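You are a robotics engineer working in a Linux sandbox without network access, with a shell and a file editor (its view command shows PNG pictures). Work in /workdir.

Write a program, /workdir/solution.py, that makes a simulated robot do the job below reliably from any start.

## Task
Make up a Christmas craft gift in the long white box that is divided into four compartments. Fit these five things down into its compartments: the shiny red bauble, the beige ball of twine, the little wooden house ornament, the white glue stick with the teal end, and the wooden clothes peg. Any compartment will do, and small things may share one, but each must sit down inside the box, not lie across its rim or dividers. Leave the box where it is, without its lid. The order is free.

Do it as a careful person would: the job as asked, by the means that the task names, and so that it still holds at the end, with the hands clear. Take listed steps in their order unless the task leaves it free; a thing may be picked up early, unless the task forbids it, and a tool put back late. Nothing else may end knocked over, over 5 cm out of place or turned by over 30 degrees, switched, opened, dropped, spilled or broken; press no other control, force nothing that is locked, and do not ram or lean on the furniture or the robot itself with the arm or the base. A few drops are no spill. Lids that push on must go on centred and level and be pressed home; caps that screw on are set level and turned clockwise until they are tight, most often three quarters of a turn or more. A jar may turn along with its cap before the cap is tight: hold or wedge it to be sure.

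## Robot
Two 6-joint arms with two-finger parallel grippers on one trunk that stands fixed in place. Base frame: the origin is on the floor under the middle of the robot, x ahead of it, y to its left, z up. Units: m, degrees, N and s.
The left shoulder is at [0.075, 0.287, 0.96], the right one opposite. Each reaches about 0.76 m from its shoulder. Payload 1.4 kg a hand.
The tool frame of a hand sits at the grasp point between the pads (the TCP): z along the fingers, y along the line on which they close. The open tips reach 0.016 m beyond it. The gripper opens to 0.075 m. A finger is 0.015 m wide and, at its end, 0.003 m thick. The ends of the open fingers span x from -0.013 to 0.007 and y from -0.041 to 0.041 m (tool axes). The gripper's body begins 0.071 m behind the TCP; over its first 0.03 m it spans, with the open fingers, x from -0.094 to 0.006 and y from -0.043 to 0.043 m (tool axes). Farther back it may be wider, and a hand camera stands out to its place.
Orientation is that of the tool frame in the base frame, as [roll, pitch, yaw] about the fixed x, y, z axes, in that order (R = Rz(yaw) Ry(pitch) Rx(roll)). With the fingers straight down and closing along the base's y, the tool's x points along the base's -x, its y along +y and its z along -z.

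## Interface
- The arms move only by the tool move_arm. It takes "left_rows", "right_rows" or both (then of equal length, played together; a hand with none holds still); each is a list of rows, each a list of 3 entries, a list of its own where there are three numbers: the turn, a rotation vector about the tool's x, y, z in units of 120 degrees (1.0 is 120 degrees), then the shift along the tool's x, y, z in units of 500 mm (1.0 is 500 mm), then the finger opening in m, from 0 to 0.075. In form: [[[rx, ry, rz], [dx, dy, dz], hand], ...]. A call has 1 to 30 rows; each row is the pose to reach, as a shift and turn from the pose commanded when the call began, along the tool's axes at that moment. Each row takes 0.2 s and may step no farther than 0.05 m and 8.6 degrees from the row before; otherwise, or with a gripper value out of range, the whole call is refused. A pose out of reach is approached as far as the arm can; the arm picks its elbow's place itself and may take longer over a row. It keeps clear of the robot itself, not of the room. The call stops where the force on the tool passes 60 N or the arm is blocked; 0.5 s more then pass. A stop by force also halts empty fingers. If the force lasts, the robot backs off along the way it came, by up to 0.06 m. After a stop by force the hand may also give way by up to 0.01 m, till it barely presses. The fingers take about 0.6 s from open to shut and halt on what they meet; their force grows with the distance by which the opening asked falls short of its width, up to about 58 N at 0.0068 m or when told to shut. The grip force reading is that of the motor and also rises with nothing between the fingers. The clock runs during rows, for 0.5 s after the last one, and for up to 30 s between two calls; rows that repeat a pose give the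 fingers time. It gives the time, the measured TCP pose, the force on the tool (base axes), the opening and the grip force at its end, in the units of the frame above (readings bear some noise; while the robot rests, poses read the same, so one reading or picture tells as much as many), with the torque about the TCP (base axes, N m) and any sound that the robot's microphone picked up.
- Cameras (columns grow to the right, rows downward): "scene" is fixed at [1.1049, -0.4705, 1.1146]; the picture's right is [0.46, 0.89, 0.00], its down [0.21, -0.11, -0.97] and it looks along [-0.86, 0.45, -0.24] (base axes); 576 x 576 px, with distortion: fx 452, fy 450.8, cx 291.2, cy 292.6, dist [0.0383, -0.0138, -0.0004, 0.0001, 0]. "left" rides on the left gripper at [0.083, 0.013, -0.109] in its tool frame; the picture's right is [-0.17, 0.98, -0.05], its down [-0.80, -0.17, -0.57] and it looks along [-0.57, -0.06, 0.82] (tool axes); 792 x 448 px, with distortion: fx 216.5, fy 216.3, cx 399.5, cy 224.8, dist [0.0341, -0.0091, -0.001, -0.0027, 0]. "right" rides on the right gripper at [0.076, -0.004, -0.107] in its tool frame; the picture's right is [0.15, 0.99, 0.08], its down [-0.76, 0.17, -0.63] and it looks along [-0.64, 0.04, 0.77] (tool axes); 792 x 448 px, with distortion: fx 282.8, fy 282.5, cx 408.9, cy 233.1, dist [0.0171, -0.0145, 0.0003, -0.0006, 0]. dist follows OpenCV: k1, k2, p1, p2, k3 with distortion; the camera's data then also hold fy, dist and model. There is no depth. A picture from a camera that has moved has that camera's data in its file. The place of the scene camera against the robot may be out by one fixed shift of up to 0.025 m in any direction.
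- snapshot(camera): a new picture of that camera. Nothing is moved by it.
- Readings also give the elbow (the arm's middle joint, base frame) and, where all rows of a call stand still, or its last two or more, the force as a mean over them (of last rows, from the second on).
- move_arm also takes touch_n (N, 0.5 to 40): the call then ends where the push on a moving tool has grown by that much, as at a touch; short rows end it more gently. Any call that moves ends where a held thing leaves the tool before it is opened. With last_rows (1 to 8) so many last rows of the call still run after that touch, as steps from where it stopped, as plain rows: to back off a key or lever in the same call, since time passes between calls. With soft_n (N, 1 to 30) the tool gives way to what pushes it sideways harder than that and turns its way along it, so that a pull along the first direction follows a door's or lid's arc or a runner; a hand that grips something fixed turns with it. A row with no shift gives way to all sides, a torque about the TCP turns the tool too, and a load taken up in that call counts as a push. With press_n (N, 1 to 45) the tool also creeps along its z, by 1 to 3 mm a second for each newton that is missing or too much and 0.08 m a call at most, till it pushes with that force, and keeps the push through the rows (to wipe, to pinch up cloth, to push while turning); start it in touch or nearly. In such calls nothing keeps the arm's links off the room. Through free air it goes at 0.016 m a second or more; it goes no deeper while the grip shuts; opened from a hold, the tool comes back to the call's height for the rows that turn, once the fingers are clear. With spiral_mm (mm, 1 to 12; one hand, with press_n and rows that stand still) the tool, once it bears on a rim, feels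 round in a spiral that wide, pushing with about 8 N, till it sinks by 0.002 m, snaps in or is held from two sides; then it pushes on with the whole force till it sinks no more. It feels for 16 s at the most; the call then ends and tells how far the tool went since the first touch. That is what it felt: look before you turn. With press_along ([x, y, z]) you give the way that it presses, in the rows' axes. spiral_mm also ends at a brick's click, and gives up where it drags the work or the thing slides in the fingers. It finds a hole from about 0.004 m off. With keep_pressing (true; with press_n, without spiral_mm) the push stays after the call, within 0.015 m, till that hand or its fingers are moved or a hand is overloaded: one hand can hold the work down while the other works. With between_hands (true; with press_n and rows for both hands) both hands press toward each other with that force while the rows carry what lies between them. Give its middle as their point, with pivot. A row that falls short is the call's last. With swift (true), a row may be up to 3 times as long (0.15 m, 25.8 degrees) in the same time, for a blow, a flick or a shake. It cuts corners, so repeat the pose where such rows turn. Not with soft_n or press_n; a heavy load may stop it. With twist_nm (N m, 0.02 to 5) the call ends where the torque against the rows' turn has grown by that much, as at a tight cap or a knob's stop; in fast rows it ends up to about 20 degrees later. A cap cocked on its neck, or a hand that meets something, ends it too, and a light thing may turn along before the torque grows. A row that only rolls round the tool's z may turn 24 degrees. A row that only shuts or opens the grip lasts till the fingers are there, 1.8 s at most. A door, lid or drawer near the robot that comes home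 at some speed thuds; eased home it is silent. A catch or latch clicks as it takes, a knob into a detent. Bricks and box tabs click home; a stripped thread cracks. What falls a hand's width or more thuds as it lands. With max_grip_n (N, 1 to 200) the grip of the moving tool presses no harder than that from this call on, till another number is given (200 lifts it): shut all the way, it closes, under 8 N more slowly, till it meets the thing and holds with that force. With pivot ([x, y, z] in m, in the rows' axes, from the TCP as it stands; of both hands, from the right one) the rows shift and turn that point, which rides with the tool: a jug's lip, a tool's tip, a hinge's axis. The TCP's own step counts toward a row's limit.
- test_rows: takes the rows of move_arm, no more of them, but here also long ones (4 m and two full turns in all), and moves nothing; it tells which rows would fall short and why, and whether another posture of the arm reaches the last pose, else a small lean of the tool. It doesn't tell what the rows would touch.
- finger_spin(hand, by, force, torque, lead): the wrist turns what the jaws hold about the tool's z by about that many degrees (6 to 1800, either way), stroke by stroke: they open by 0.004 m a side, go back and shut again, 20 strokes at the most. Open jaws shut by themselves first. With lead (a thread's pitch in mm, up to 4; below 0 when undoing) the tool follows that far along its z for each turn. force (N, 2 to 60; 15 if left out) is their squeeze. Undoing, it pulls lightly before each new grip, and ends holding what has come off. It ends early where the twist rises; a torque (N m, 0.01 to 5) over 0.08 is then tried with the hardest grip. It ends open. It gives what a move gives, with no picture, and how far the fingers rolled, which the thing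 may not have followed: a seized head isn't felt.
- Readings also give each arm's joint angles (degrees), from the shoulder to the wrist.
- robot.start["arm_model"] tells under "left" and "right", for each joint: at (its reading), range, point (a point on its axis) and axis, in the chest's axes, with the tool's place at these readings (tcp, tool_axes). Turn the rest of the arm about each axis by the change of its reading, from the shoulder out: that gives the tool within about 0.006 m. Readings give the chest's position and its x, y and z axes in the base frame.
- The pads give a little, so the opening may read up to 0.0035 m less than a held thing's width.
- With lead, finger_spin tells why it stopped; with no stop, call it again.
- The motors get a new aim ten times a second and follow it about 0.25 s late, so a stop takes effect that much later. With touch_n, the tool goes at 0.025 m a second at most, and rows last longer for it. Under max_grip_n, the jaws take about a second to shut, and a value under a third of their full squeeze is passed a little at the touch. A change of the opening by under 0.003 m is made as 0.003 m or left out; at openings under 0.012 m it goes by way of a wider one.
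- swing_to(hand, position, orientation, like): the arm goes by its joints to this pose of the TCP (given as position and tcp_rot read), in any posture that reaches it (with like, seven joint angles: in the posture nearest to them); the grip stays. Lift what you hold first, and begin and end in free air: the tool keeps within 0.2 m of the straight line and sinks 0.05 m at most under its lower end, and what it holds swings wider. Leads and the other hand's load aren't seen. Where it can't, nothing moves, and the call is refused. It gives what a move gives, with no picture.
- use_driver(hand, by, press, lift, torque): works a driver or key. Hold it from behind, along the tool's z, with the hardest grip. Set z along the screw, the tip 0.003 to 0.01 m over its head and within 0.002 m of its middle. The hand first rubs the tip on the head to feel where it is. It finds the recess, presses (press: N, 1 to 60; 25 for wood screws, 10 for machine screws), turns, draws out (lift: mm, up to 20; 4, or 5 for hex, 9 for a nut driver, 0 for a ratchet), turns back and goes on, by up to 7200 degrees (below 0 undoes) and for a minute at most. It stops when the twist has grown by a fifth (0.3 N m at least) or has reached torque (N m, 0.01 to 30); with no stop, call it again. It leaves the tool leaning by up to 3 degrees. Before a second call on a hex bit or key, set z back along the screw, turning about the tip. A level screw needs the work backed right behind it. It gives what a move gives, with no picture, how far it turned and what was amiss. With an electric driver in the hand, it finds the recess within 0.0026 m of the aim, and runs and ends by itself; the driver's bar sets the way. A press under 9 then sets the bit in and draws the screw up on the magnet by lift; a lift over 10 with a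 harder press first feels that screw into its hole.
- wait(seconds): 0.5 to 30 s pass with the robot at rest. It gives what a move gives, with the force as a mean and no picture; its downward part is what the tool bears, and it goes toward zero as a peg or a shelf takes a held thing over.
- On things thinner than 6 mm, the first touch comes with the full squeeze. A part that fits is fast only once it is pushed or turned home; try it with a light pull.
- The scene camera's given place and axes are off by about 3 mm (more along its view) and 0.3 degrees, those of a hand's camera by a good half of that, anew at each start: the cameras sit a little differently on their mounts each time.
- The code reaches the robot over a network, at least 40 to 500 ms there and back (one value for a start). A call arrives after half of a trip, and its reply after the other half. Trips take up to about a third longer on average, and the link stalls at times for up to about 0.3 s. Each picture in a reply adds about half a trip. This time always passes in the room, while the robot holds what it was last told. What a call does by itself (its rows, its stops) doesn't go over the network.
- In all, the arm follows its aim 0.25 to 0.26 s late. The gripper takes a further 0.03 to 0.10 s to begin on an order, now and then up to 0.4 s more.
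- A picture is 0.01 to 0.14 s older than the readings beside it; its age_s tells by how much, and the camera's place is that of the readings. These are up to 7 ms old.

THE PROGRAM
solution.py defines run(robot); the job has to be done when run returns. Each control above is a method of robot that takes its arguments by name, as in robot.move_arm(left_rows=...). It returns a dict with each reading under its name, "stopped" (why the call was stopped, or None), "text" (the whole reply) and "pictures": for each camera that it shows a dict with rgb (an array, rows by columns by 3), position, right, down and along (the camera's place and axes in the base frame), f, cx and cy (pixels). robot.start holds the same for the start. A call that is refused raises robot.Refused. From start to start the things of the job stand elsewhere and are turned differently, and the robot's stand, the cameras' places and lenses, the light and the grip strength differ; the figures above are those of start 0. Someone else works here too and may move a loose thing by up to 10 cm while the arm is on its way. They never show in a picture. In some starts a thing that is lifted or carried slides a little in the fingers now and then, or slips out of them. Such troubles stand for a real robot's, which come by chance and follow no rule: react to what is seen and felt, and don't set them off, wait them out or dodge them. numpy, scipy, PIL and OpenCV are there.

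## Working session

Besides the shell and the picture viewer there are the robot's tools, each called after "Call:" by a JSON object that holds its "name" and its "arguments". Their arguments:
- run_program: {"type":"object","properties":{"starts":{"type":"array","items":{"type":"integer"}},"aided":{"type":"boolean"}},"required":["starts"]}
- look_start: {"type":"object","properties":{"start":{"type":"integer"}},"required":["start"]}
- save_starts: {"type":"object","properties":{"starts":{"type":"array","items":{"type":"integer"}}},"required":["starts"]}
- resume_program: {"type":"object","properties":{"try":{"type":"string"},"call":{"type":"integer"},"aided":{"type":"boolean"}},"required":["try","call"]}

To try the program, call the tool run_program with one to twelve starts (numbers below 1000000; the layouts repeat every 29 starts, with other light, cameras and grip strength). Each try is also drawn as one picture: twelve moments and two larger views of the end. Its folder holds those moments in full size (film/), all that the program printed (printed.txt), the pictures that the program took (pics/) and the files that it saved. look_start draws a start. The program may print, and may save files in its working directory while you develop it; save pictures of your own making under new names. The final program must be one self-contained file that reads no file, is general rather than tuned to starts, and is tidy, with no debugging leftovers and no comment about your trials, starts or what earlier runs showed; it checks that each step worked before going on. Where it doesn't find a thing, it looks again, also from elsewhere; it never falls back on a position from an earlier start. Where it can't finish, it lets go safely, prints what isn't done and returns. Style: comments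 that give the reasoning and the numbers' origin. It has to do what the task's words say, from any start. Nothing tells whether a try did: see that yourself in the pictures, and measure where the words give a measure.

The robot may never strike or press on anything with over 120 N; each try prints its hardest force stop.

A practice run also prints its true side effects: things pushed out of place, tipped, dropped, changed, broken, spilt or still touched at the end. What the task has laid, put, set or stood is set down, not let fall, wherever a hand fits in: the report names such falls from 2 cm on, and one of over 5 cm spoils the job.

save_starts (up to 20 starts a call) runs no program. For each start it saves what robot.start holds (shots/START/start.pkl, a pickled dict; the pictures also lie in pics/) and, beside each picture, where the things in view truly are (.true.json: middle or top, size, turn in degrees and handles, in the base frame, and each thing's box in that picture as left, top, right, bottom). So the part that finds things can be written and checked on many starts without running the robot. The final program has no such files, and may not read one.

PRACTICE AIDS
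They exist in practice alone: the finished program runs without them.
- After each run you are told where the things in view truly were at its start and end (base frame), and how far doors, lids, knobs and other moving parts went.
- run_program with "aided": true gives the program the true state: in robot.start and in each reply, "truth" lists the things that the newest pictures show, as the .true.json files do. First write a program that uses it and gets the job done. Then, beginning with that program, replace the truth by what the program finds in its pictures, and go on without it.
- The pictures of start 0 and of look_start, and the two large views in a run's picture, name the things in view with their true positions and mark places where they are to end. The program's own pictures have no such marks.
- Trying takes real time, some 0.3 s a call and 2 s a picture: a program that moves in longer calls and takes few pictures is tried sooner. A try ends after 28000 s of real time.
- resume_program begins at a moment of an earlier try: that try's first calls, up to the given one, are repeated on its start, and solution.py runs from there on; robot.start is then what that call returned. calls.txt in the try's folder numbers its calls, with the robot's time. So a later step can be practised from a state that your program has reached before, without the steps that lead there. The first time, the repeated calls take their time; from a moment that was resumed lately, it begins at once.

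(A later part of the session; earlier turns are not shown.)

View /tmp/m.png

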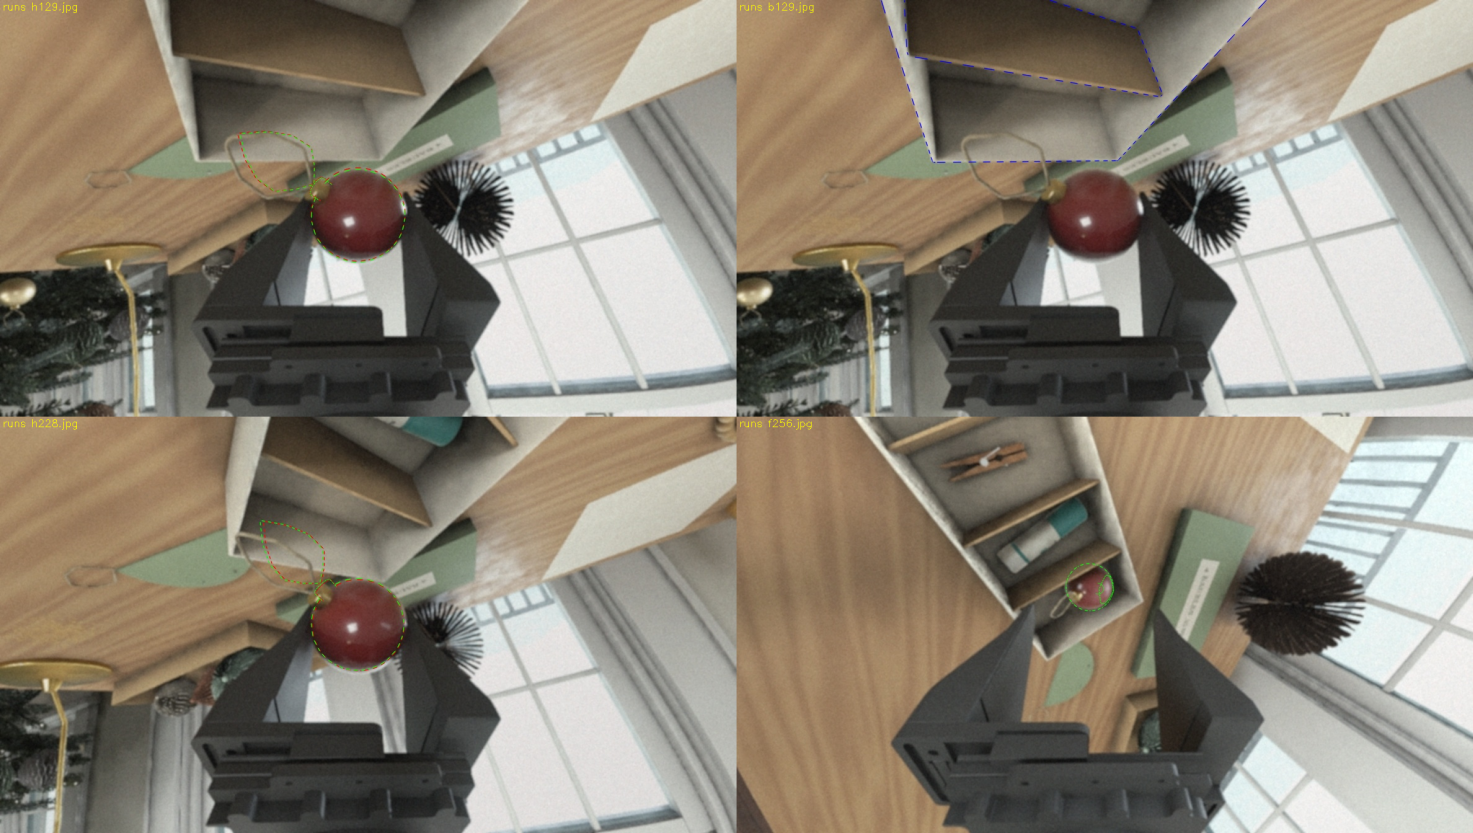

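```bash
cd /workdir && wc -l parts/*.py dev/*.py && cat parts/10_kin.py parts/20_shape.py parts/25_things.py
```

```text
   139 parts/10_kin.py
    80 parts/20_shape.py
   161 parts/25_things.py
   240 parts/30_view.py
   184 parts/40_find.py
   167 parts/50_calib.py
   183 parts/60_arm.py
   222 parts/70_plan.py
   348 parts/80_job.py
    16 dev/aims.py
    32 dev/armdata.py
    10 dev/armerr.py
    49 dev/armerr2.py
    63 dev/armerr3.py
    69 dev/armerr4.py
    13 dev/armerr5.py
    23 dev/armerr6.py
    20 dev/armerr7.py
    24 dev/base0.py
    36 dev/boxfit.py
    14 dev/cams.py
    62 dev/collect.py
    31 dev/dims.py
     8 dev/ed.py
    30 dev/exp1.py
    30 dev/exp2.py
    28 dev/exp3.py
    22 dev/fing.py
    20 dev/fing2.py
    14 dev/fr1.py
    13 dev/g1.py
    16 dev/g2.py
    20 dev/g3.py
    27 dev/grip.py
    11 dev/house1.py
    30 dev/kin_check.py
    15 dev/lag.py
    15 dev/lag2.py
     7 dev/lag3.py
     7 dev/lag4.py
    15 dev/lag5.py
    37 dev/lib.py
    24 dev/loops.py
    15 dev/mont.py
    13 dev/peg0.py
    17 dev/peg1.py
    30 dev/peg10.py
    19 dev/peg2.py
    16 dev/peg3.py
    19 dev/peg4.py
    13 dev/peg5.py
    14 dev/peg6.py
    13 dev/peg7.py
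    18 dev/peg8.py
    10 dev/peg9.py
     3 dev/quiet.py
    13 dev/rect.py
    26 dev/replay.py
    22 dev/shapes0.py
    22 dev/shapes1.py
    28 dev/shapes2.py
    16 dev/smoke.py
    16 dev/t5.py
    18 dev/t6.py
     6 dev/t7.py
    37 dev/t_cal.py
    14 dev/t_find.py
    22 dev/t_loop.py
    18 dev/t_plan.py
    21 dev/t_plan2.py
    14 dev/tr.py
    66 dev/trace.py
  3134 total
from collections import Counter, namedtuple
from contextlib import suppress

import cv2
import numpy as np
from scipy.spatial import ConvexHull
from scipy.spatial.transform import Rotation

# ------------------------------------------------------------------ geometry

MM = 0.001
DEG = np.pi / 180
UP = np.array([0.0, 0.0, 1.0])
RANDOM = np.random.default_rng(0)


def turn(vector):
    """Rotation matrix (or a stack of them) of a rotation vector in radians."""
    return Rotation.from_rotvec(vector).as_matrix()


def turn_vector(matrix):
    return Rotation.from_matrix(matrix).as_rotvec()


def about(axis, angle):
    """Rotation about coordinate axis 0, 1 or 2; the angle may be an array."""
    angle = np.asarray(angle, float)
    i, j = (axis + 1) % 3, (axis + 2) % 3
    matrix = np.zeros(angle.shape + (3, 3))
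    matrix[..., axis, axis] = 1
    matrix[..., i, i] = matrix[..., j, j] = np.cos(angle)
    matrix[..., j, i] = np.sin(angle)
    matrix[..., i, j] = -np.sin(angle)
    return matrix


def pose(rotation=np.eye(3), place=(0, 0, 0)):
    """A 4 x 4 pose, or a stack of them."""
    rotation, place = np.asarray(rotation, float), np.asarray(place, float)
    matrix = np.zeros(np.broadcast_shapes(rotation.shape[:-2], place.shape[:-1]) + (4, 4))
    matrix[..., :3, :3], matrix[..., :3, 3], matrix[..., 3, 3] = rotation, place, 1
    return matrix


def inverse(matrix):
    back = np.swapaxes(matrix[..., :3, :3], -1, -2)
    return pose(back, -(back @ matrix[..., :3, 3:])[..., 0])


def apply(matrix, points):
    """Points (n, 3) moved by a pose, or by each pose of a stack."""
    return points @ np.swapaxes(matrix[..., :3, :3], -1, -2) + matrix[..., None, :3, 3]


def shifted(matrix, shift):
    return pose(matrix[..., :3, :3], matrix[..., :3, 3] + shift)


def twist(six):
    """The pose of a shift (first three numbers) and a rotation vector."""
    return pose(turn(six[..., 3:]), six[..., :3])


def untwist(matrix):
    return np.concatenate([matrix[..., :3, 3], turn_vector(matrix[..., :3, :3])], -1)


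def norm(vectors):
    return np.linalg.norm(vectors, axis=-1)


def unit(vectors):
    return vectors / np.maximum(norm(vectors), 1e-9)[..., None]


def wrap(angle):
    return (angle + np.pi) % (2 * np.pi) - np.pi


# ---------------------------------------------------------------- kinematics
# Lengths and ranges are those of robot.start["arm_model"]. The six joints are
# kept in radians, in the right arm's sense, with the fifth at 0 when straight.

SIDE = {"left": 1, "right": -1}
SHOULDER_OUT, UPPER_ARM, FOREARM, WRIST_LINK = 0.02, 0.2639, 0.2523, 0.0738
ELBOW_STRAIGHT = 13.83 * DEG
WRIST_TO_TCP = np.array([0.044, 0.0, 0.1667])
# Each joint's axis, and the way from it to the next one.
LINKS = [(2, (SHOULDER_OUT, 0, 0)), (1, UPPER_ARM * UP),
         (1, about(1, -ELBOW_STRAIGHT) @ UP * FOREARM), (1, WRIST_LINK * UP),
         (0, (0, 0, 0)), (2, WRIST_TO_TCP)]
JOINT_LOW = np.array([-148, -88, 14, -88, -88, -118]) * DEG
JOINT_HIGH = np.array([148, 118, 175, 88, 88, 118]) * DEG


def arm_base(hand):
    return np.array([0.06, 0.3 * SIDE[hand], 0.96])


def read_pose(reply, hand):
    angles = np.array(reply[hand + "_tcp_rot"]) * DEG
    return pose(Rotation.from_euler("xyz", angles).as_matrix(), reply[hand + "_position"])


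def forward(hand, joints, flaws=np.zeros((7, 6))):
    """Tool pose of joint angles (..., 6). `flaws` are twists of the base and of each link."""
    base, *links = np.moveaxis(twist(flaws.reshape(-1, 6)).reshape(*flaws.shape[:-1], 4, 4), -3, 0)
    tool = shifted(base, arm_base(hand))
    for (axis, length), flaw, angle in zip(LINKS, links, np.moveaxis(joints, -1, 0)):
        tool = tool @ pose(about(axis, angle)) @ (flaw @ pose(place=length))
    return tool


def backward(hand, tool):
    """Elbow-up joint angles of tool poses (..., 4, 4). Beyond reach the elbow
    comes out straight, which joint_room reports as no room."""
    rotation = tool[..., :3, :3]
    wrist = tool[..., :3, 3] - rotation @ WRIST_TO_TCP - arm_base(hand)
    heading = np.arctan2(wrist[..., 1], wrist[..., 0])
    rest = about(2, -heading) @ rotation
    pitch = np.arctan2(rest[..., 0, 2], rest[..., 2, 2]) % (2 * np.pi)
    side = -np.arcsin(np.clip(rest[..., 1, 2], -1, 1))
    roll = np.arctan2(rest[..., 1, 0], rest[..., 1, 1])
    out = norm(wrist[..., :2]) - SHOULDER_OUT - WRIST_LINK * np.sin(pitch)
    up = wrist[..., 2] - WRIST_LINK * np.cos(pitch)
    cosine = (out ** 2 + up ** 2 - UPPER_ARM ** 2 - FOREARM ** 2) / (2 * UPPER_ARM * FOREARM)
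    bend = np.arccos(np.clip(cosine, -1, 1))
    shoulder = np.arctan2(out, up) - np.arctan2(FOREARM * np.sin(bend),
                                                UPPER_ARM + FOREARM * np.cos(bend))
    elbow = bend + ELBOW_STRAIGHT
    return np.stack([heading, shoulder, elbow, pitch - shoulder - elbow, side, roll], -1)


def joint_room(joints):
    """The angle by which the most cramped joint is short of its end."""
    return np.minimum(joints - JOINT_LOW, JOINT_HIGH - joints).min(-1)


# -------------------------------------------------------------------- shapes

class Solid:
    """A convex part: its corners, its faces' planes and points along its edges.

    An edge shows where it is the part's outline. With `creases`, a sharp edge
    also shows between two visible faces.
    """

    def __init__(self, corners, spacing=5 * MM, creases=False, drawn=True):
        hull = ConvexHull(corners)
        self.corners = hull.points[hull.vertices]
        self.planes = np.unique(hull.equations.round(6) + 0.0, axis=0)
        rows = [np.zeros((0, 13))]
        for face, neighbours in enumerate(hull.neighbors if drawn else ()):
            for k, other in enumerate(neighbours):
                one, two = hull.equations[[face, other], :3]
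                if other > face and one @ two < 0.9999:
                    a, b = hull.points[np.delete(hull.simplices[face], k)]
                    count = max(1, round(norm(b - a) / spacing))
                    step = (b - a) / count
                    sharp = creases and one @ two < np.cos(35 * DEG)
                    rows += [np.r_[a + (i + 0.5) * step, step, one, two, sharp]
                             for i in range(count)]
        self.edges = np.vstack(rows)

    def distance(self, points):
        """Signed distance to the nearest face's plane; never more than the true one."""
        return (points @ self.planes[:, :3].T + self.planes[:, 3]).max(-1)

    def hides(self, points, eye):
        """Which points lie behind this part, seen from `eye`."""
        start = points @ self.planes[:, :3].T + self.planes[:, 3] + 0.2 * MM
        rate = (eye - points) @ self.planes[:, :3].T
        crossing = -start / np.where(rate == 0, 1e-12, rate)
        enter = np.where(rate < 0, crossing, 0).max(-1)
        leave = np.where(rate >= 0, crossing, 1).min(-1)
        return np.maximum(enter, 0) < leave


class Shape:
    """A thing as a union of convex parts, in its own frame."""

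    def __init__(self, *parts):
        self.parts = parts
        self.corners = np.vstack([part.corners for part in parts])
        self.edges = np.vstack([part.edges for part in parts])
        self.owner = np.concatenate([[k] * len(part.edges) for k, part in enumerate(parts)])

    def distance(self, points):
        return np.min([part.distance(points) for part in self.parts], 0)

    def hides(self, points, eye):
        return np.any([part.hides(points, eye) for part in self.parts], 0)

    def outline(self, eyes):
        """The edge points seen from each of `eyes`: eye's index, edge point's index."""
        points, one, two = self.edges[:, :3], self.edges[:, 6:9], self.edges[:, 9:12]
        first = eyes @ one.T > (points * one).sum(-1)
        second = eyes @ two.T > (points * two).sum(-1)
        which, edge = np.nonzero((first != second) | (first & (self.edges[:, 12] > 0)))
        for k, part in enumerate(self.parts):
            hidden = self.owner[edge] != k
            hidden[hidden] = part.hides(points[edge[hidden]], eyes[which[hidden]])
            which, edge = which[~hidden], edge[~hidden]
        return which, edge


def block(x, y, z, **options):
    """A cuboid from its ranges in mm."""
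    return Solid(np.array([(a, b, c) for a in x for b in y for c in z]) * MM, **options)


def turned(profile, sides=24, axis=2, **options):
    """A body of revolution from (radius, height) pairs in mm."""
    angles = np.arange(sides) * 2 * np.pi / sides
    corners = [(r * np.cos(a), r * np.sin(a), h) for r, h in profile for a in angles]
    return Solid(np.roll(corners, axis + 1, 1) * MM, **options)


def prism(outline, span, axis=2, **options):
    """A flat part: an outline in mm, drawn out along an axis."""
    corners = [np.insert(np.array(corner, float), axis, end) for corner in outline for end in span]
    return Solid(np.array(corners) * MM, **options)


def ring(a, b, count):
    angles = np.arange(count) * 2 * np.pi / count
    return np.c_[a * np.cos(angles), b * np.sin(angles)]


class Thing:
    """What is known of a thing beforehand (mm, degrees). It is gripped at its frame's origin.

    body, trim: convex parts; the body is gripped and searched for, the trim sticks out of it.
    bulk, loop: balls (x, y, z, radius) that fill the room which body and trim need.
    rests:      the ways it can lie, as (axis, angle, headings worth telling apart).
    colours:    for each colour, points that show it.
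    outline:    the score that its outline gets in a good picture.
    flats:      the directions across which the pads can hold it; none if any will do.
    bite:       how far the fingertips should reach past its origin, at the least.
    slide:      how far from its origin the grip may be, along x and (pads across y) up z.
    sway:       by how much it may be turned about its x, y and z when it is set down.
    force:      of the grip, in N; 20 is ample for things of under 100 g.
    """

    def __init__(self, name, body, bulk, rests, colours, outline, sway,
                 trim=(), loop=(), flats=(), bite=8, slide=(0, 0, 0), force=20):
        self.name, self.outline, self.force = name, outline, force
        self.body, self.shape = Shape(*body), Shape(*body, *trim)
        self.trim = Shape(*trim) if trim else None
        self.loop = np.reshape(loop, (-1, 4)) * MM
        self.balls = np.vstack([np.array(bulk) * MM, self.loop])
        self.colours = {colour: np.array(points) * MM for colour, points in colours.items()}
        self.flats = np.reshape([flats, np.negative(flats)], (-1, 3))
        self.bite, self.slide, self.sway = bite * MM, np.array(slide) * MM, np.array(sway) * DEG
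        self.rests = []
        for axis, angle, headings in rests:
            rest = pose(about(axis, angle * DEG))
            rest[2, 3] = -apply(rest, self.body.corners)[:, 2].min()
            self.rests.append(pose(about(2, np.arange(headings) * 2 * np.pi / headings)) @ rest)


# All sizes were measured off calibrated pictures of the things.
GABLE = np.array([(19.5, -28), (28.8, 1.4), (-1, 30.7), (-19.6, 6), (-19.5, -28)])
HOUSE_LOOP = np.array([(0, 30), (9, 37), (13.5, 44), (12, 52), (7, 60), (0, 65)])
BAUBLE_LOOP = np.array([(34, 0), (40, 8), (47, 14.5), (57, 13.5), (66, 8), (74, 0)])
PEG_HALF = np.array([(-36, 6.6), (-36, 5.2), (-5, 0.6), (36, 0.6), (36, 5.5)])
CORE = np.vstack([np.eye(3), -np.eye(3)])

BAUBLE = Thing(
    "red bauble",
    body=[turned(27.85 * ring(1, 1, 48)[np.arange(-11, 12, 2)], spacing=9 * MM)],
    trim=[turned([(5.7, 26), (5.7, 32)], sides=10, axis=0, spacing=2 * MM),
          prism([*BAUBLE_LOOP, *BAUBLE_LOOP * (1, -1)], (-0.1, 0.1), spacing=3 * MM)],
    bulk=[(0, 0, 0, 27.5)],
    loop=[(28, 0, 0, 6.5)] + [(x, s * y, 0, 1.5) for x, y in BAUBLE_LOOP[1:] for s in (1, -1)],
    rests=[(1, 0, 1)], colours={"red": 18 * CORE}, outline=0.45, sway=(70, 45, 45))
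TWINE = Thing(
    "ball of twine",
    body=[turned([(25, -29.5), (30, -24.5), (31.9, -14.5), (32.5, 0), (31.9, 15.5),
                  (28.8, 25.5), (19, 29)], sides=20),
          turned([(5.8, 29.3), (5.8, 29.4)], sides=12)],
    bulk=[(x, y, z, 12) for x, y in ring(18.5, 18.5, 12) for z in (-17.5, 17.5)],
    force=35,  # it only just fits, and a brush with a divider must not turn it in the pads
    rests=[(1, 0, 1), (1, 90, 24)], colours={"wound": 18 * CORE}, outline=0.42,
    sway=(15, 15, 15), flats=[(x, y, 0) for x, y in ring(1, 1, 120)[:60]])
HOUSE = Thing(
    "wooden house",
    body=[prism(GABLE, (-11.5, 11.5), axis=1, creases=True),
          prism(ring(6, 9.5, 12) + (0.3, -13), (-12.2, -12), axis=1)],
    trim=[prism([*HOUSE_LOOP, *HOUSE_LOOP * (-1, 1)], (-2.1, -1.9), axis=0, spacing=3 * MM)],
    bulk=([(x, y, z, 5) for x, z in 0.87 * GABLE for y in (-7, 7)]
          + [(x, 0, z, 12) for x, z in ((-8, -16), (9, -16), (-8, 3), (15, 0), (0, 14))]),
    loop=[(-2, s * y, z, 1.5) for y, z in HOUSE_LOOP[1:] for s in (1, -1)],
    rests=[(0, 0, 36), (0, 90, 36), (0, -90, 36), (1, -90, 36), (1, 72.5, 36)],
    colours={"wood": CORE * (12, 5, 8) + (2, 0, 7)}, outline=0.36,
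    sway=(8, 10, 8), flats=[(0, 1, 0), (1, 0, 0)], slide=(10, 0, 15))
GLUE = Thing(
    "glue stick",
    body=[turned([(12.4, -47.5), (12.4, 47.5)], sides=16, axis=0)],
    bulk=[(x, 0, 0, 12.5) for x in np.linspace(-38, 38, 7)],
    rests=[(1, 0, 60)],
    colours={"teal": [(x, 0, 0) for x in (33, 37, 40, 43)],
             "white": [(x, 0, 0) for x in (-20, -14, -8, -2)]}, outline=0.45,
    sway=(60, 20, 20), flats=[(0, y, z) for y, z in ring(1, 1, 120)[:60]], slide=(15, 0, 0))
PEG = Thing(
    "clothes peg",
    body=[prism(PEG_HALF * (1, side), (-4, 4)) for side in (1, -1)],
    bulk=[(x, 0, 1, 6) for x in np.linspace(-33, 33, 9)],
    rests=[(0, 0, 72), (0, 90, 72)],
    colours={"wood": [(x, y, 2) for x in (-12, 20, 28) for y in (-3.5, 3.5)],
             "spring": [(-2, 0, 4)], "slit": [(x, 0, 4) for x in (-20, -14, 10, 12)]},
    outline=0.18, sway=(45, 25, 25), flats=[(0, 1, 0), (0, 0, 1)], bite=2, slide=(12, 0, 0))
THINGS = PEG, GLUE, BAUBLE, TWINE, HOUSE  # the lowest first: they are least in the fingers' way

# The box's frame: the origin under its middle, on the table, x along its length.
BOX_X, BOX_Y, BOX_TOP, WALL, FLOOR = 135, 64.7, 65.5, 1.6, 4
DIVIDER_PITCH, DIVIDER_TOP, DIVIDER = 67, 57, 2.2
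BOX = Shape(
    *[block((-BOX_X, BOX_X), (s * BOX_Y, s * (BOX_Y - WALL)), (0, BOX_TOP), spacing=8 * MM)
      for s in (1, -1)],
    *[block((s * BOX_X, s * (BOX_X - WALL)), (-BOX_Y, BOX_Y), (0, BOX_TOP), spacing=8 * MM)
      for s in (1, -1)],
    *[block((x - DIVIDER / 2, x + DIVIDER / 2), (WALL - BOX_Y, BOX_Y - WALL),
            (WALL, DIVIDER_TOP), spacing=8 * MM) for x in (-DIVIDER_PITCH, 0, DIVIDER_PITCH)],
    block((-BOX_X, BOX_X), (-BOX_Y, BOX_Y), (0, WALL), drawn=False))

WIDEST = 75 * MM
# A finger is a wedge. Its sections in mm: (tool z, back x, front x, thickness).
FINGER = [(16, -8, 6.2, 1.6), (-12, -30, 6.7, 5.5), (-40, -52, 5.7, 17.8), (-54, -96, 5.7, 23)]


def finger_section(section, gap, side):
    z, back, front, thickness = section
    return np.array([(x, side * (gap / MM / 2 + 0.5 + y), z)
                     for x in (back, front) for y in (0, thickness)]) * MM


def gripper_shape(gap):
    """The gripper as its own camera sees it; only the fingers' lower parts have edges."""
    parts = [block((-90, 6), (-gap / MM / 2 - 25, gap / MM / 2 + 25), (-75, -61), drawn=False),
             block((-90, 0), (-50, 50), (-140, -70), drawn=False)]
    for side in (1, -1):
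        sections = [finger_section(s, gap, side) for s in FINGER + [(-66, -96, 5.7, 23)]]
        for k, (low, high) in enumerate(zip(sections, sections[1:])):
            part = Solid(np.vstack([low, high]), 2 * MM, drawn=k < 2)
            edges = part.edges
            part.edges = edges[((edges[:, 5] != 0) | (edges[:, 2] > 0)) & (edges[:, 0] > -40 * MM)]
            parts.append(part)
    return Shape(*parts)


def gripper_balls():
    """The shut gripper's balls, and by how much of the gap each moves along y."""
    rows = []
    levels, backs, fronts, thicks = np.array(FINGER[::-1]).T
    for z in np.linspace(15, -54, 12):
        back, front = np.interp(z, levels, backs), np.interp(z, levels, fronts)
        thick = np.interp(z, levels[[0, -1]], thicks[[0, -1]])  # its back meets a wall as if straight
        spots = [(back, 1), (front, 1)] + [(x, thick) for x in np.linspace(back, front, 4)]
        rows += [(x, side * y, z, 1, side / 2) for x, y in spots for side in (1, -1)]
    rows += [(x, side * 12, -68, 16, side / 2) for x in (-82, -44, -6) for side in (1, -1)]
    rows += [(x, y, -86, 24, 0) for x in (-76, -12) for y in (-25, 25)]  # the body
    rows += [(-44, 0, z, 42, 0) for z in (-115, -145, -175)]  # motor and wrist
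    rows += [(90, 0, -124, 17, 0), (55, 0, -124, 15, 0), (20, 0, -120, 15, 0)]  # the camera
    rows = np.array(rows, np.float32)
    return rows[:, :4] * MM, rows[:, 4:] * np.float32([0, 1, 0, 0])


GRIPPER, GRIPPER_PARTING = gripper_balls()


def balls_at(where, balls):
    balls = np.float32(np.broadcast_to(balls, where.shape[:-2] + balls.shape[-2:]))
    return np.concatenate([apply(np.float32(where), balls[..., :3]), balls[..., 3:]], -1)


def gripper_at(tool, gap):
    gap = np.float32(np.minimum(gap, WIDEST))
    return balls_at(tool, GRIPPER + gap[..., None, None] * GRIPPER_PARTING)
```

```bash
cd /workdir && cat parts/30_view.py parts/40_find.py
```

```text
# ------------------------------------------------------------------ pictures

FAINT_EDGE = 1.5  # Lab units a pixel; the wood's grain stays mostly under this


def ramp(value, zero, one):
    return np.clip((value - zero) / (one - zero), 0, 1)


def sample(image, pixels):
    """Bilinear values of an image at pixels (n, m, 2)."""
    return cv2.remap(image, pixels.astype(np.float32), None, cv2.INTER_LINEAR)


def dots(image):
    """By how much each pixel tops a whole ring round it; edges and lines do not."""
    away = np.hypot(*np.mgrid[-8:9, -8:9]).round()
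    return image - np.min([cv2.dilate(image, np.uint8(away == radius)) for radius in (4, 8)], 0)


class View:
    """A picture from a hand, with its lens, its camera's pose and its colour gradients."""

    def __init__(self, picture, hand=None, gap=None):
        self.hand, self.gap, self.joints = hand, gap, None
        self.rgb = np.ascontiguousarray(picture["rgb"], np.uint8)
        self.size = np.array(self.rgb.shape[1::-1])
        self.focal = np.array([picture["f"], picture.get("fy", picture["f"])])
        self.centre = np.array([picture["cx"], picture["cy"]])
        self.lens = np.asarray(picture.get("dist", np.zeros(5)))
        axes = np.array([picture["right"], picture["down"], picture["along"]]).T
        self.pose = pose(turn(turn_vector(axes)), picture["position"])
        self.usable = np.zeros(self.rgb.shape[:2], np.uint8)
        self.usable[3:-3, 3:-3] = 1
        lab = cv2.cvtColor(self.rgb.astype(np.float32) / 255, cv2.COLOR_RGB2Lab)
        # Shadows and wood grain mostly change lightness, so hue counts for more.
        colour = cv2.GaussianBlur(lab, (0, 0), 0.7) * np.float32([1, 1.5, 1.5])
        self.dx = cv2.Scharr(colour, -1, 1, 0) / 32
        self.dy = cv2.Scharr(colour, -1, 0, 1) / 32
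        self.fields, self.colours = {}, {}

    def pixels(self, points):
        """Pixels of points in the camera's own frame."""
        depth = np.maximum(points[..., 2], 5 * MM)
        x, y = points[..., 0] / depth, points[..., 1] / depth
        k1, k2, p1, p2, k3 = self.lens
        # The lens polynomial only holds out to the picture's corners.
        r2 = np.minimum(x * x + y * y, norm(0.55 * self.size / self.focal) ** 2)
        inside = r2 / (x * x + y * y + 1e-12)
        gain = 1 + r2 * (k1 + r2 * (k2 + r2 * k3)) + 2 * inside * (p1 * y + p2 * x)
        return np.stack([x * gain + p2 * r2, y * gain + p1 * r2], -1) * self.focal + self.centre

    def project(self, points):
        return self.pixels(apply(inverse(self.pose), points))

    def index(self, pixels):
        """Flat index of the nearest pixel; what lies outside lands on the border."""
        column = np.clip(pixels[..., 0] + 0.5, 0, self.size[0] - 1).astype(np.int32)
        row = np.clip(pixels[..., 1] + 0.5, 0, self.size[1] - 1).astype(np.int32)
        return row * np.int32(self.size[0]) + column

    def shows(self, pixels):
        return self.usable.ravel()[self.index(pixels)] > 0

    def unhidden(self, points, others):
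        """Which points (camera's frame) lie behind none of the (shape, pose) pairs."""
        shown = points[:, 2] > 20 * MM
        for shape, where in others:
            local = inverse(where) @ self.pose
            shown[shown] = ~shape.hides(apply(local, points[shown]), local[:3, 3])
        return shown

    def has_in_sight(self, points, others=()):
        return self.shows(self.pixels(points)) & self.unhidden(points, others)

    def blank(self, shape, where, border=4):
        """Leave out the pixels that a shape covers."""
        for part in shape.parts:
            corners = self.project(apply(where, part.corners)).round().astype(np.int32)
            hull = cv2.convexHull(corners)
            cv2.fillConvexPoly(self.usable, hull, 0)
            cv2.polylines(self.usable, [hull], True, 0, 2 * border)
        self.fields = {}

    def field(self, blur):
        """Edge directions as complex numbers of twice their angle, at most 1 long.

        Clutter of all directions averages to nothing in this form, and taking off
        the wide mean cancels the wood's grain, so only true outlines score.
        """
        if blur not in self.fields:
            slope = self.dx + 1j * self.dy
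            power = (self.dx ** 2 + self.dy ** 2).sum(-1)
            field = (slope ** 2).sum(-1) / (power + FAINT_EDGE ** 2) * self.usable
            field = field.astype(np.complex64)[..., None].view(np.float32)
            field = cv2.GaussianBlur(field, (0, 0), blur) - cv2.GaussianBlur(field, (0, 0), 6 + blur)
            self.fields[blur] = (field * self.usable[..., None]).view(np.complex64).ravel()
        return self.fields[blur]

    def colour(self, name):
        """How much each pixel looks like a colour or texture (0 to 1). Hues are taken
        against the table's, the commonest warm one, which undoes the camera's cast."""
        if not self.colours:
            logs = np.log(cv2.GaussianBlur(self.rgb.astype(np.float32), (0, 0), 0.8) + 4)
            red, blue = logs[..., 0] - logs[..., 1], logs[..., 2] - logs[..., 1]
            light = logs.mean(-1)
            table = self.usable > 0
            table &= light > np.percentile(light[table], 25)
            table &= red - blue > np.median((red - blue)[table])
            red, blue = red - np.median(red[table]), blue - np.median(blue[table])
            detail = cv2.GaussianBlur(np.abs(light - cv2.GaussianBlur(light, (0, 0), 2)), (0, 0), 2)
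            spot = cv2.getStructuringElement(cv2.MORPH_ELLIPSE, (19, 19))
            self.colours = {
                "warmth": self.rgb @ np.float32([1, 0, -0.5]),
                "red": ramp(red, 0.15, 0.32) * ramp(blue, -0.08, 0.05),
                "teal": ramp(-red, 0.3, 0.47) * ramp(blue, 0.06, 0.18),
                "white": ramp(blue - red, 0.15, 0.35) * ramp(-red, 0.55, 0.4),
                "wood": ramp(np.abs(red), 0.3, 0.18) * ramp(np.abs(blue), 0.36, 0.22),
                "wound": ramp(np.abs(red + 0.05), 0.35, 0.25) * ramp(detail, 0.002, 0.008),
                "spring": ramp(dots(blue - red + 0.3 * light), 0.03, 0.15),
                "slit": ramp(cv2.morphologyEx(light, cv2.MORPH_BLACKHAT, spot), 0.04, 0.2)}
        return self.colours[name].ravel()

    def outline(self, shape, poses):
        """A shape's visible edge points at each pose: the pose's index, the point in
        the camera's frame, its pixel, and its piece of edge in pixels."""
        local = inverse(self.pose) @ poses
        which, edge = shape.outline(inverse(local)[:, :3, 3])
        rotation = local[which, :3, :3]
        points = np.einsum("nij,nj->ni", rotation, shape.edges[edge, :3]) + local[which, :3, 3]
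        steps = np.einsum("nij,nj->ni", rotation, shape.edges[edge, 3:6])
        pixels = self.pixels(points)
        return which, points, pixels, (self.pixels(points + 0.1 * steps) - pixels) * 10

    def slid(self, points, shifts):
        """Pixel index of points (camera's frame) under each small shift (outer frame)."""
        pixels = self.pixels(points)
        rates = np.stack([self.pixels(points + MM * axis) - pixels
                          for axis in self.pose[:3, :3]], 1).astype(np.float32)
        moved = (shifts / MM).astype(np.float32) @ rates
        return self.index(moved + pixels[:, None].astype(np.float32))

    def tint(self, colour, inside, poses, shifts, others=()):
        """How many of a thing's points have this colour, and how many are in sight
        (as poses x shifts)."""
        points = apply(inverse(self.pose) @ poses, inside).reshape(-1, 3)
        index = self.slid(points, shifts)
        shown = self.usable.ravel()[index] * self.unhidden(points, others)[:, None]
        size = len(poses), len(inside), len(shifts)
        return np.array([(self.colour(colour)[index] * shown).reshape(size).sum(1),
                         shown.reshape(size).sum(1)])

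    def match(self, shape, poses, shifts=np.zeros((1, 3)), blur=0.6, others=()):
        """How well the outline lies on edges for each pose and small shift, and how
        much of it is in sight (both 0 to 1, as poses x shifts)."""
        which, points, pixels, steps = self.outline(shape, poses)
        length = np.minimum(norm(steps), 15)  # beside the camera, pieces grow without bound
        weight = length / np.bincount(which, length, len(poses))[which]
        weight *= self.unhidden(points, others)
        wanted = (unit(steps) @ [-1j, -1]) ** 2 * weight
        index = self.slid(points, shifts)
        first = np.searchsorted(which, np.arange(len(poses)))
        scores = (self.field(blur)[index] * wanted.astype(np.complex64)[:, None]).real
        seen = self.usable.ravel()[index] * weight.astype(np.float32)[:, None]
        return np.add.reduceat(scores, first), np.add.reduceat(seen, first)

    def edge_offsets(self, pixels, steps, width):
        """How far across each piece of outline the picture's edge lies, looking about
        `width` pixels to either side: normals, offsets and their trust (0 to 1)."""
        along = unit(steps)
        across = along[:, ::-1] * [1, -1]
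        offsets = np.arange(-np.ceil(3 * width + 1), np.ceil(3 * width + 1) + 0.1, 0.5)
        slope = 0
        for slide in (-1.5, 0, 1.5):
            line = (pixels + slide * along)[:, None] + offsets[:, None] * across[:, None]
            slope = slope + (sample(self.dx, line) * across[:, :1, None]
                             + sample(self.dy, line) * across[:, 1:, None]) / 3
        slope = norm(slope)
        before, here, after = slope[:, :-2], slope[:, 1:-1], slope[:, 2:]
        peak = (here > before) & (here >= after) & self.shows(line[:, 1:-1])
        place = offsets[1:-1] + peak * 0.25 * (after - before) / (2 * here - before - after + 1e-9)
        # Strong edges outvote faint ones, near ones far ones.
        strength = here ** 2 / (here ** 2 + (2 * FAINT_EDGE) ** 2)
        votes = peak * strength * np.exp(-0.5 * (place / width) ** 2)
        best = votes.argmax(1)[:, None]
        vote = np.take_along_axis(votes, best, 1)[:, 0]
        return across, np.take_along_axis(place, best, 1)[:, 0], vote / (votes.sum(1) + 0.15)

    def pull(self, shape, where, width, others=()):
        """Normal equations for the twist (in the thing's frame) that lays its outline
        on the picture's edges."""
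        _, points, pixels, steps = self.outline(shape, where[None])
        keep = self.has_in_sight(points, others)
        if not keep.any():
            return np.zeros((6, 6)), np.zeros(6)
        points, pixels, steps = points[keep], pixels[keep], steps[keep]
        across, offset, trust = self.edge_offsets(pixels, steps, width)
        local = inverse(self.pose) @ where
        rate = np.stack([((self.pixels(points + 0.1 * MM * axis) - pixels) * across).sum(-1)
                         for axis in local[:3, :3].T], -1) / (0.1 * MM)
        rate = np.hstack([rate, np.cross(apply(inverse(local), points), rate)])
        # Neighbouring points err together: count 15 px of edge as one measurement.
        weight = trust * norm(steps) / 15 / (0.5 * width) ** 2
        return rate.T @ (rate * weight[:, None]), rate.T @ (offset * weight)


def fit(views, shape, where, spread, widths=(3, 2, 1.5, 1, 1, 1), expected=None, others=()):
    """Refine a shape's pose on the edges of some views.

    `spread` is the covariance of its twist from `expected`, in its own frame.
    Returns the pose and the information matrix that the pictures gave.
    """
    expected = where if expected is None else expected
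    firmness = np.linalg.inv(spread)
    for width in widths:
        pulls = [view.pull(shape, where, width, others) for view in views]
        known, push = sum(p[0] for p in pulls), sum(p[1] for p in pulls)
        home = untwist(inverse(where) @ expected)
        where = where @ twist(np.linalg.solve(known + firmness, push + firmness @ home))
    return where, known


def carried(matrix):
    """The 6 x 6 matrix that takes a twist in a pose's own frame to the outer frame."""
    rotation, place = matrix[:3, :3], matrix[:3, 3]
    return np.block([[rotation, np.cross(place, rotation.T).T], [np.zeros((3, 3)), rotation]])


def covariance(shift, angle, frame=np.eye(4)):
    """Covariance of a twist with these spreads (mm, degrees) along a frame's axes."""
    root = carried(frame) * np.r_[np.ones(3) * shift * MM, np.ones(3) * angle * DEG]
    return root @ root.T


def grid(*axes):
    return np.stack(np.meshgrid(*axes, indexing="ij"), -1).reshape(-1, len(axes))




# ------------------------------------------------------------ finding things

CELL = 42 * MM  # a square this small looks the same all over; it is searched in 3 mm steps


def resting_spread(where, height=0.3, lean=0.1):
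    """Covariance for a thing that may slide and turn on a level top."""
    return covariance(np.array([6, 6, height]), np.array([lean, lean, 8]),
                      pose(where[:3, :3].T))


def facing(view, poses):
    """Poses of the peg, whose two faces are alike, rolled so that +z is toward the camera."""
    behind = (inverse(poses) @ view.pose)[:, 2, 3] < 0
    return poses @ pose(about(0, np.pi * behind))


def peg_face():
    """Points on the peg's face, in rows across it, and their pattern: two light legs on a
    duller ground, with the dark slit, notch and spring and the shaded fork between them."""
    x, y, z = grid(np.arange(-31, 32, 2), np.arange(-6, 7) * 1.4, [4]).T
    half = np.interp(x, [-36, -6, -2, 2, 7, 11, 15], [5.2, 1, 2.5, 0.7, 0.7, 2.5, 0.7])
    slit = ramp(half - y, -1.2, 1.2) - ramp(-half - y, -1.2, 1.2)
    wood = ramp(np.interp(x, [-36, 36], [6.6, 5.5]) - abs(y), -1.2, 1.2)
    pattern = wood - slit * np.interp(x, [-36, -10], [1.3, 2])
    return np.c_[x, y, z] * MM, np.float32(pattern).reshape(-1, 13, 1)


def match_peg(view, poses, shifts, others):
    """Like View.match, but by the face's pattern: wood on wood has too faint an outline."""
    points, pattern = peg_face()
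    poses = facing(view, poses)
    points = apply(inverse(view.pose) @ poses, points).reshape(-1, 3)
    index = view.slid(points, shifts).reshape(len(poses), *pattern.shape[:2], -1)
    shown = view.usable.ravel()[index] * view.unhidden(points, others).reshape(-1, *pattern.shape)
    # Each row is taken against its own mean, so that a shadow may fall across the peg.
    count = np.float32(shown.sum(2, keepdims=True) + 1e-3)
    a, b = (shown * (values - (values * shown).sum(2, keepdims=True) / count)
            for values in (view.colour("warmth")[index], pattern))
    correlation = (a * b).sum((1, 2)) / np.sqrt((a * a).sum((1, 2)) * (b * b).sum((1, 2)) + 1)
    # Less than half of the face, or a face seen edge on, tells nothing.
    square = unit((inverse(poses) @ view.pose)[:, :3, 3])[:, 2:]
    seen = ramp(shown.mean((1, 2)), 0.4, 0.8) * ramp(square, 0.15, 0.5)
    return np.maximum(correlation - 0.25, 0) / 0.5 * seen, seen  # grain gives 0.25, a peg 0.75


def colour_agreement(views, thing, poses, shifts, others=()):
    """0 to 1, by that colour of the thing which the views bear out least."""
    shares = []
    for colour, inside in thing.colours.items():
        right, shown = sum(view.tint(colour, inside, facing(view, poses) if thing is PEG else poses,
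                                     shifts, others) for view in views)
        shares.append((right + 0.1) / (shown + 0.2))
    return ramp(np.min(shares, 0), 0.05, 0.7)


def likeness(views, thing, where, others=()):
    """How well the views bear out a thing at a pose (about 1 for a good sight). Both
    form and colours have to agree. Each view may be out by 2 mm, which is how well
    the cameras' places are known."""
    shifts = grid(*[np.arange(-2, 3) * MM] * 2, [0])
    total = seen = 0.0
    for view in views:
        colours = colour_agreement([view], thing, where[None], shifts, others)
        if thing is PEG:
            form, share = match_peg(view, where[None], shifts, others)
            colours = (1 + colours) / 2  # its pattern tells more than its tiny spring does
        else:
            form, share = view.match(thing.body, where[None], shifts, 0.8, others)
            form /= thing.outline
        near = ramp(norm((where - view.pose)[:3, 3]), 0.65, 0.45)  # farther off it is a smudge
        total += near * (form * colours).max()
        seen += near * share.mean()
    # A mere glimpse must not count for as much as a full sight.
    return total / (max(seen, 0.3 * len(views), 0.5) + 0.1 * len(views))


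def refined(views, thing, where, others):
    """The pose, near a rough one, at which a resting thing fits the views best."""
    if thing is not PEG:
        return fit(views, thing.body, where, resting_spread(where, 1.5), (2, 1.5, 1, 1),
                   others=others)[0]
    for step in 1.5, 0.5:
        poses = pose(about(2, np.arange(-3, 4) * 2 * step * DEG) @ where[:3, :3], where[:3, 3])
        shifts = grid(*[np.arange(-3, 4) * step * MM] * 2, [0])
        score = sum(match_peg(view, poses, shifts, others)[0]
                    / norm((where - view.pose)[:3, 3]) ** 2 for view in views)
        k, j = np.unravel_index(score.argmax(), score.shape)
        where = shifted(poses[k], shifts[j])
    return where


def cells(low, high):
    """The middles of the squares that cover the room between two corners on the table."""
    count = np.ceil((high - low) / CELL)
    return grid(*[(a + b) / 2 + (np.arange(n) - (n - 1) / 2) * CELL
                  for a, b, n in zip(low, high, count)], [0])


def search(views, thing, middles, rests, ground, others):
    """Rough poses at which a thing may lie in some cells, best first. `ground` gives the
    height of what it lies on at a place."""
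    offsets = (np.arange(14) - 6.5) * CELL / 14
    shifts = grid(offsets, offsets, [0])
    peaks = []
    for middle in middles:
        poses = shifted(rests, middle + ground(middle) * UP)
        near = [view for view in views if view.has_in_sight(
            apply(inverse(view.pose), poses[0, :3, 3] + shifts[::13]), others).any()]
        agreement = colour_agreement(near, thing, poses, shifts) if near else np.zeros(1)
        if agreement.max() < 0.3:
            continue
        edges, seen = np.sum([view.match(thing.body, poses, shifts, 1.3) for view in near], 0)
        score = agreement * edges / (seen + 0.25 * len(views))
        for _ in range(2):
            k, j = np.unravel_index(score.argmax(), score.shape)
            place = middle + shifts[j]
            peaks.append((score[k, j], shifted(rests[k], place + ground(place) * UP)))
            # The runner-up has to differ: an outline may fit both ways round.
            alike = np.einsum("nij,ij->n", poses[:, :3, :3], poses[k, :3, :3]) > 2
            score[np.ix_(alike, norm(shifts - shifts[j]) < 15 * MM)] = -1
    peaks = [where for _, where in sorted(peaks, key=lambda peak: -peak[0])[:32]]
    return sorted(peaks, key=lambda where: -likeness(views, thing, where, others))[:8]


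def with_loop(views, where, others, before):
    """The bauble's pose, turned so that its cap and loop lie where the views show them.
    They are faint, so in doubt they still point the way they did before."""
    heading, dip, roll = DEG * grid(np.arange(0, 360, 5), (-70, -50, -30, -10, 5, 20),
                                    (0, 60, 120)).T
    poses = pose(about(2, heading) @ about(1, dip) @ about(0, roll), where[:3, 3])
    shifts = grid(*[np.arange(-1, 2) * 1.5 * MM] * 2, [0])
    others = [*others, (BAUBLE.body, where)]
    score = np.concatenate([sum(view.match(BAUBLE.trim, some, shifts, 2, others)[0].max(1)
                                for view in views) for some in np.split(poses, 36)])
    if before is not None and norm((before - where)[:3, 3]) < 20 * MM:
        score *= 1 + 0.5 * (poses[:, :3, 0] @ before[:3, 0] > 0.9)
    return poses[score.argmax()]


def in_hand(view, thing, grasp):
    """A held thing's pose in the tool's frame, in which the view has to be given. Between
    the pads it can slide along x and z and turn about y. Its depth shows only by its size,
    and pegs differ in size, so a peg is taken not to slide along z."""
    deep = 0.05 if thing is PEG else 1
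    angles, slides = np.arange(-30, 31, 5) * DEG, np.arange(-15, 16, 1.5) * MM
    shifts = grid(slides, np.arange(-1, 2) * 1.5 * MM, deep * slides)
    poses = pose(about(1, angles) @ grasp[:3, :3], grasp[:3, 3])
    edges, seen = view.match(thing.body, poses, shifts, 1.5)
    # Of equal fits, the one nearest to the last known grasp counts.
    score = edges / (seen + 0.1) * (1 - 0.3 * abs(angles)[:, None] - 10 * norm(shifts))
    k, j = np.unravel_index(score.argmax(), score.shape)
    start = shifted(poses[k], shifts[j])
    spread = covariance(np.array([4, 1, 4 * deep]), np.array([2, 6, 2]), pose(grasp[:3, :3].T))
    fits = [fit([view], thing.body, first, spread, expected=grasp)[0] for first in (grasp, start)]
    edges, seen = view.match(thing.body, np.array(fits), blur=0.8)
    score = np.ravel(edges / (seen + 0.1)) / thing.outline
    return fits[score.argmax()] if score.max() > 0.4 else grasp


# The outline of the true box scores 0.45 to 0.6 of what is in sight, false ones under 0.35.
BOX_CLEAR, BOX_FAINT = 0.45, 0.36
BoxFit = namedtuple("BoxFit", "score clarity seen known")


def likeliest(view, poses, shifts, count):
    """Those few of the poses, each at its best shift, at which the box fits roughly."""
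    scores = np.vstack([view.match(BOX, poses[k:k + 50], shifts, 3)[0]
                        for k in range(0, len(poses), 50)])
    best = np.argsort(-scores.max(1))[:count]
    return shifted(poses[best], shifts[scores[best].argmax(1)])


def fit_box(view, starts, spread, expected, others):
    """The best fit of the box from some starting poses; `seen` is in the camera's frame."""
    fits = []
    for start in starts:
        where, known = fit([view], BOX, start, spread, (6, 4, 4, 3, 3, 2, 2, 1.5, 1, 1, 1),
                           expected, others)
        score, share = np.ravel(view.match(BOX, where[None], others=others))
        fits.append(BoxFit(score, score / (share + 0.01), inverse(view.pose) @ where, known))
    return max(fits, key=lambda found: found.score)
```

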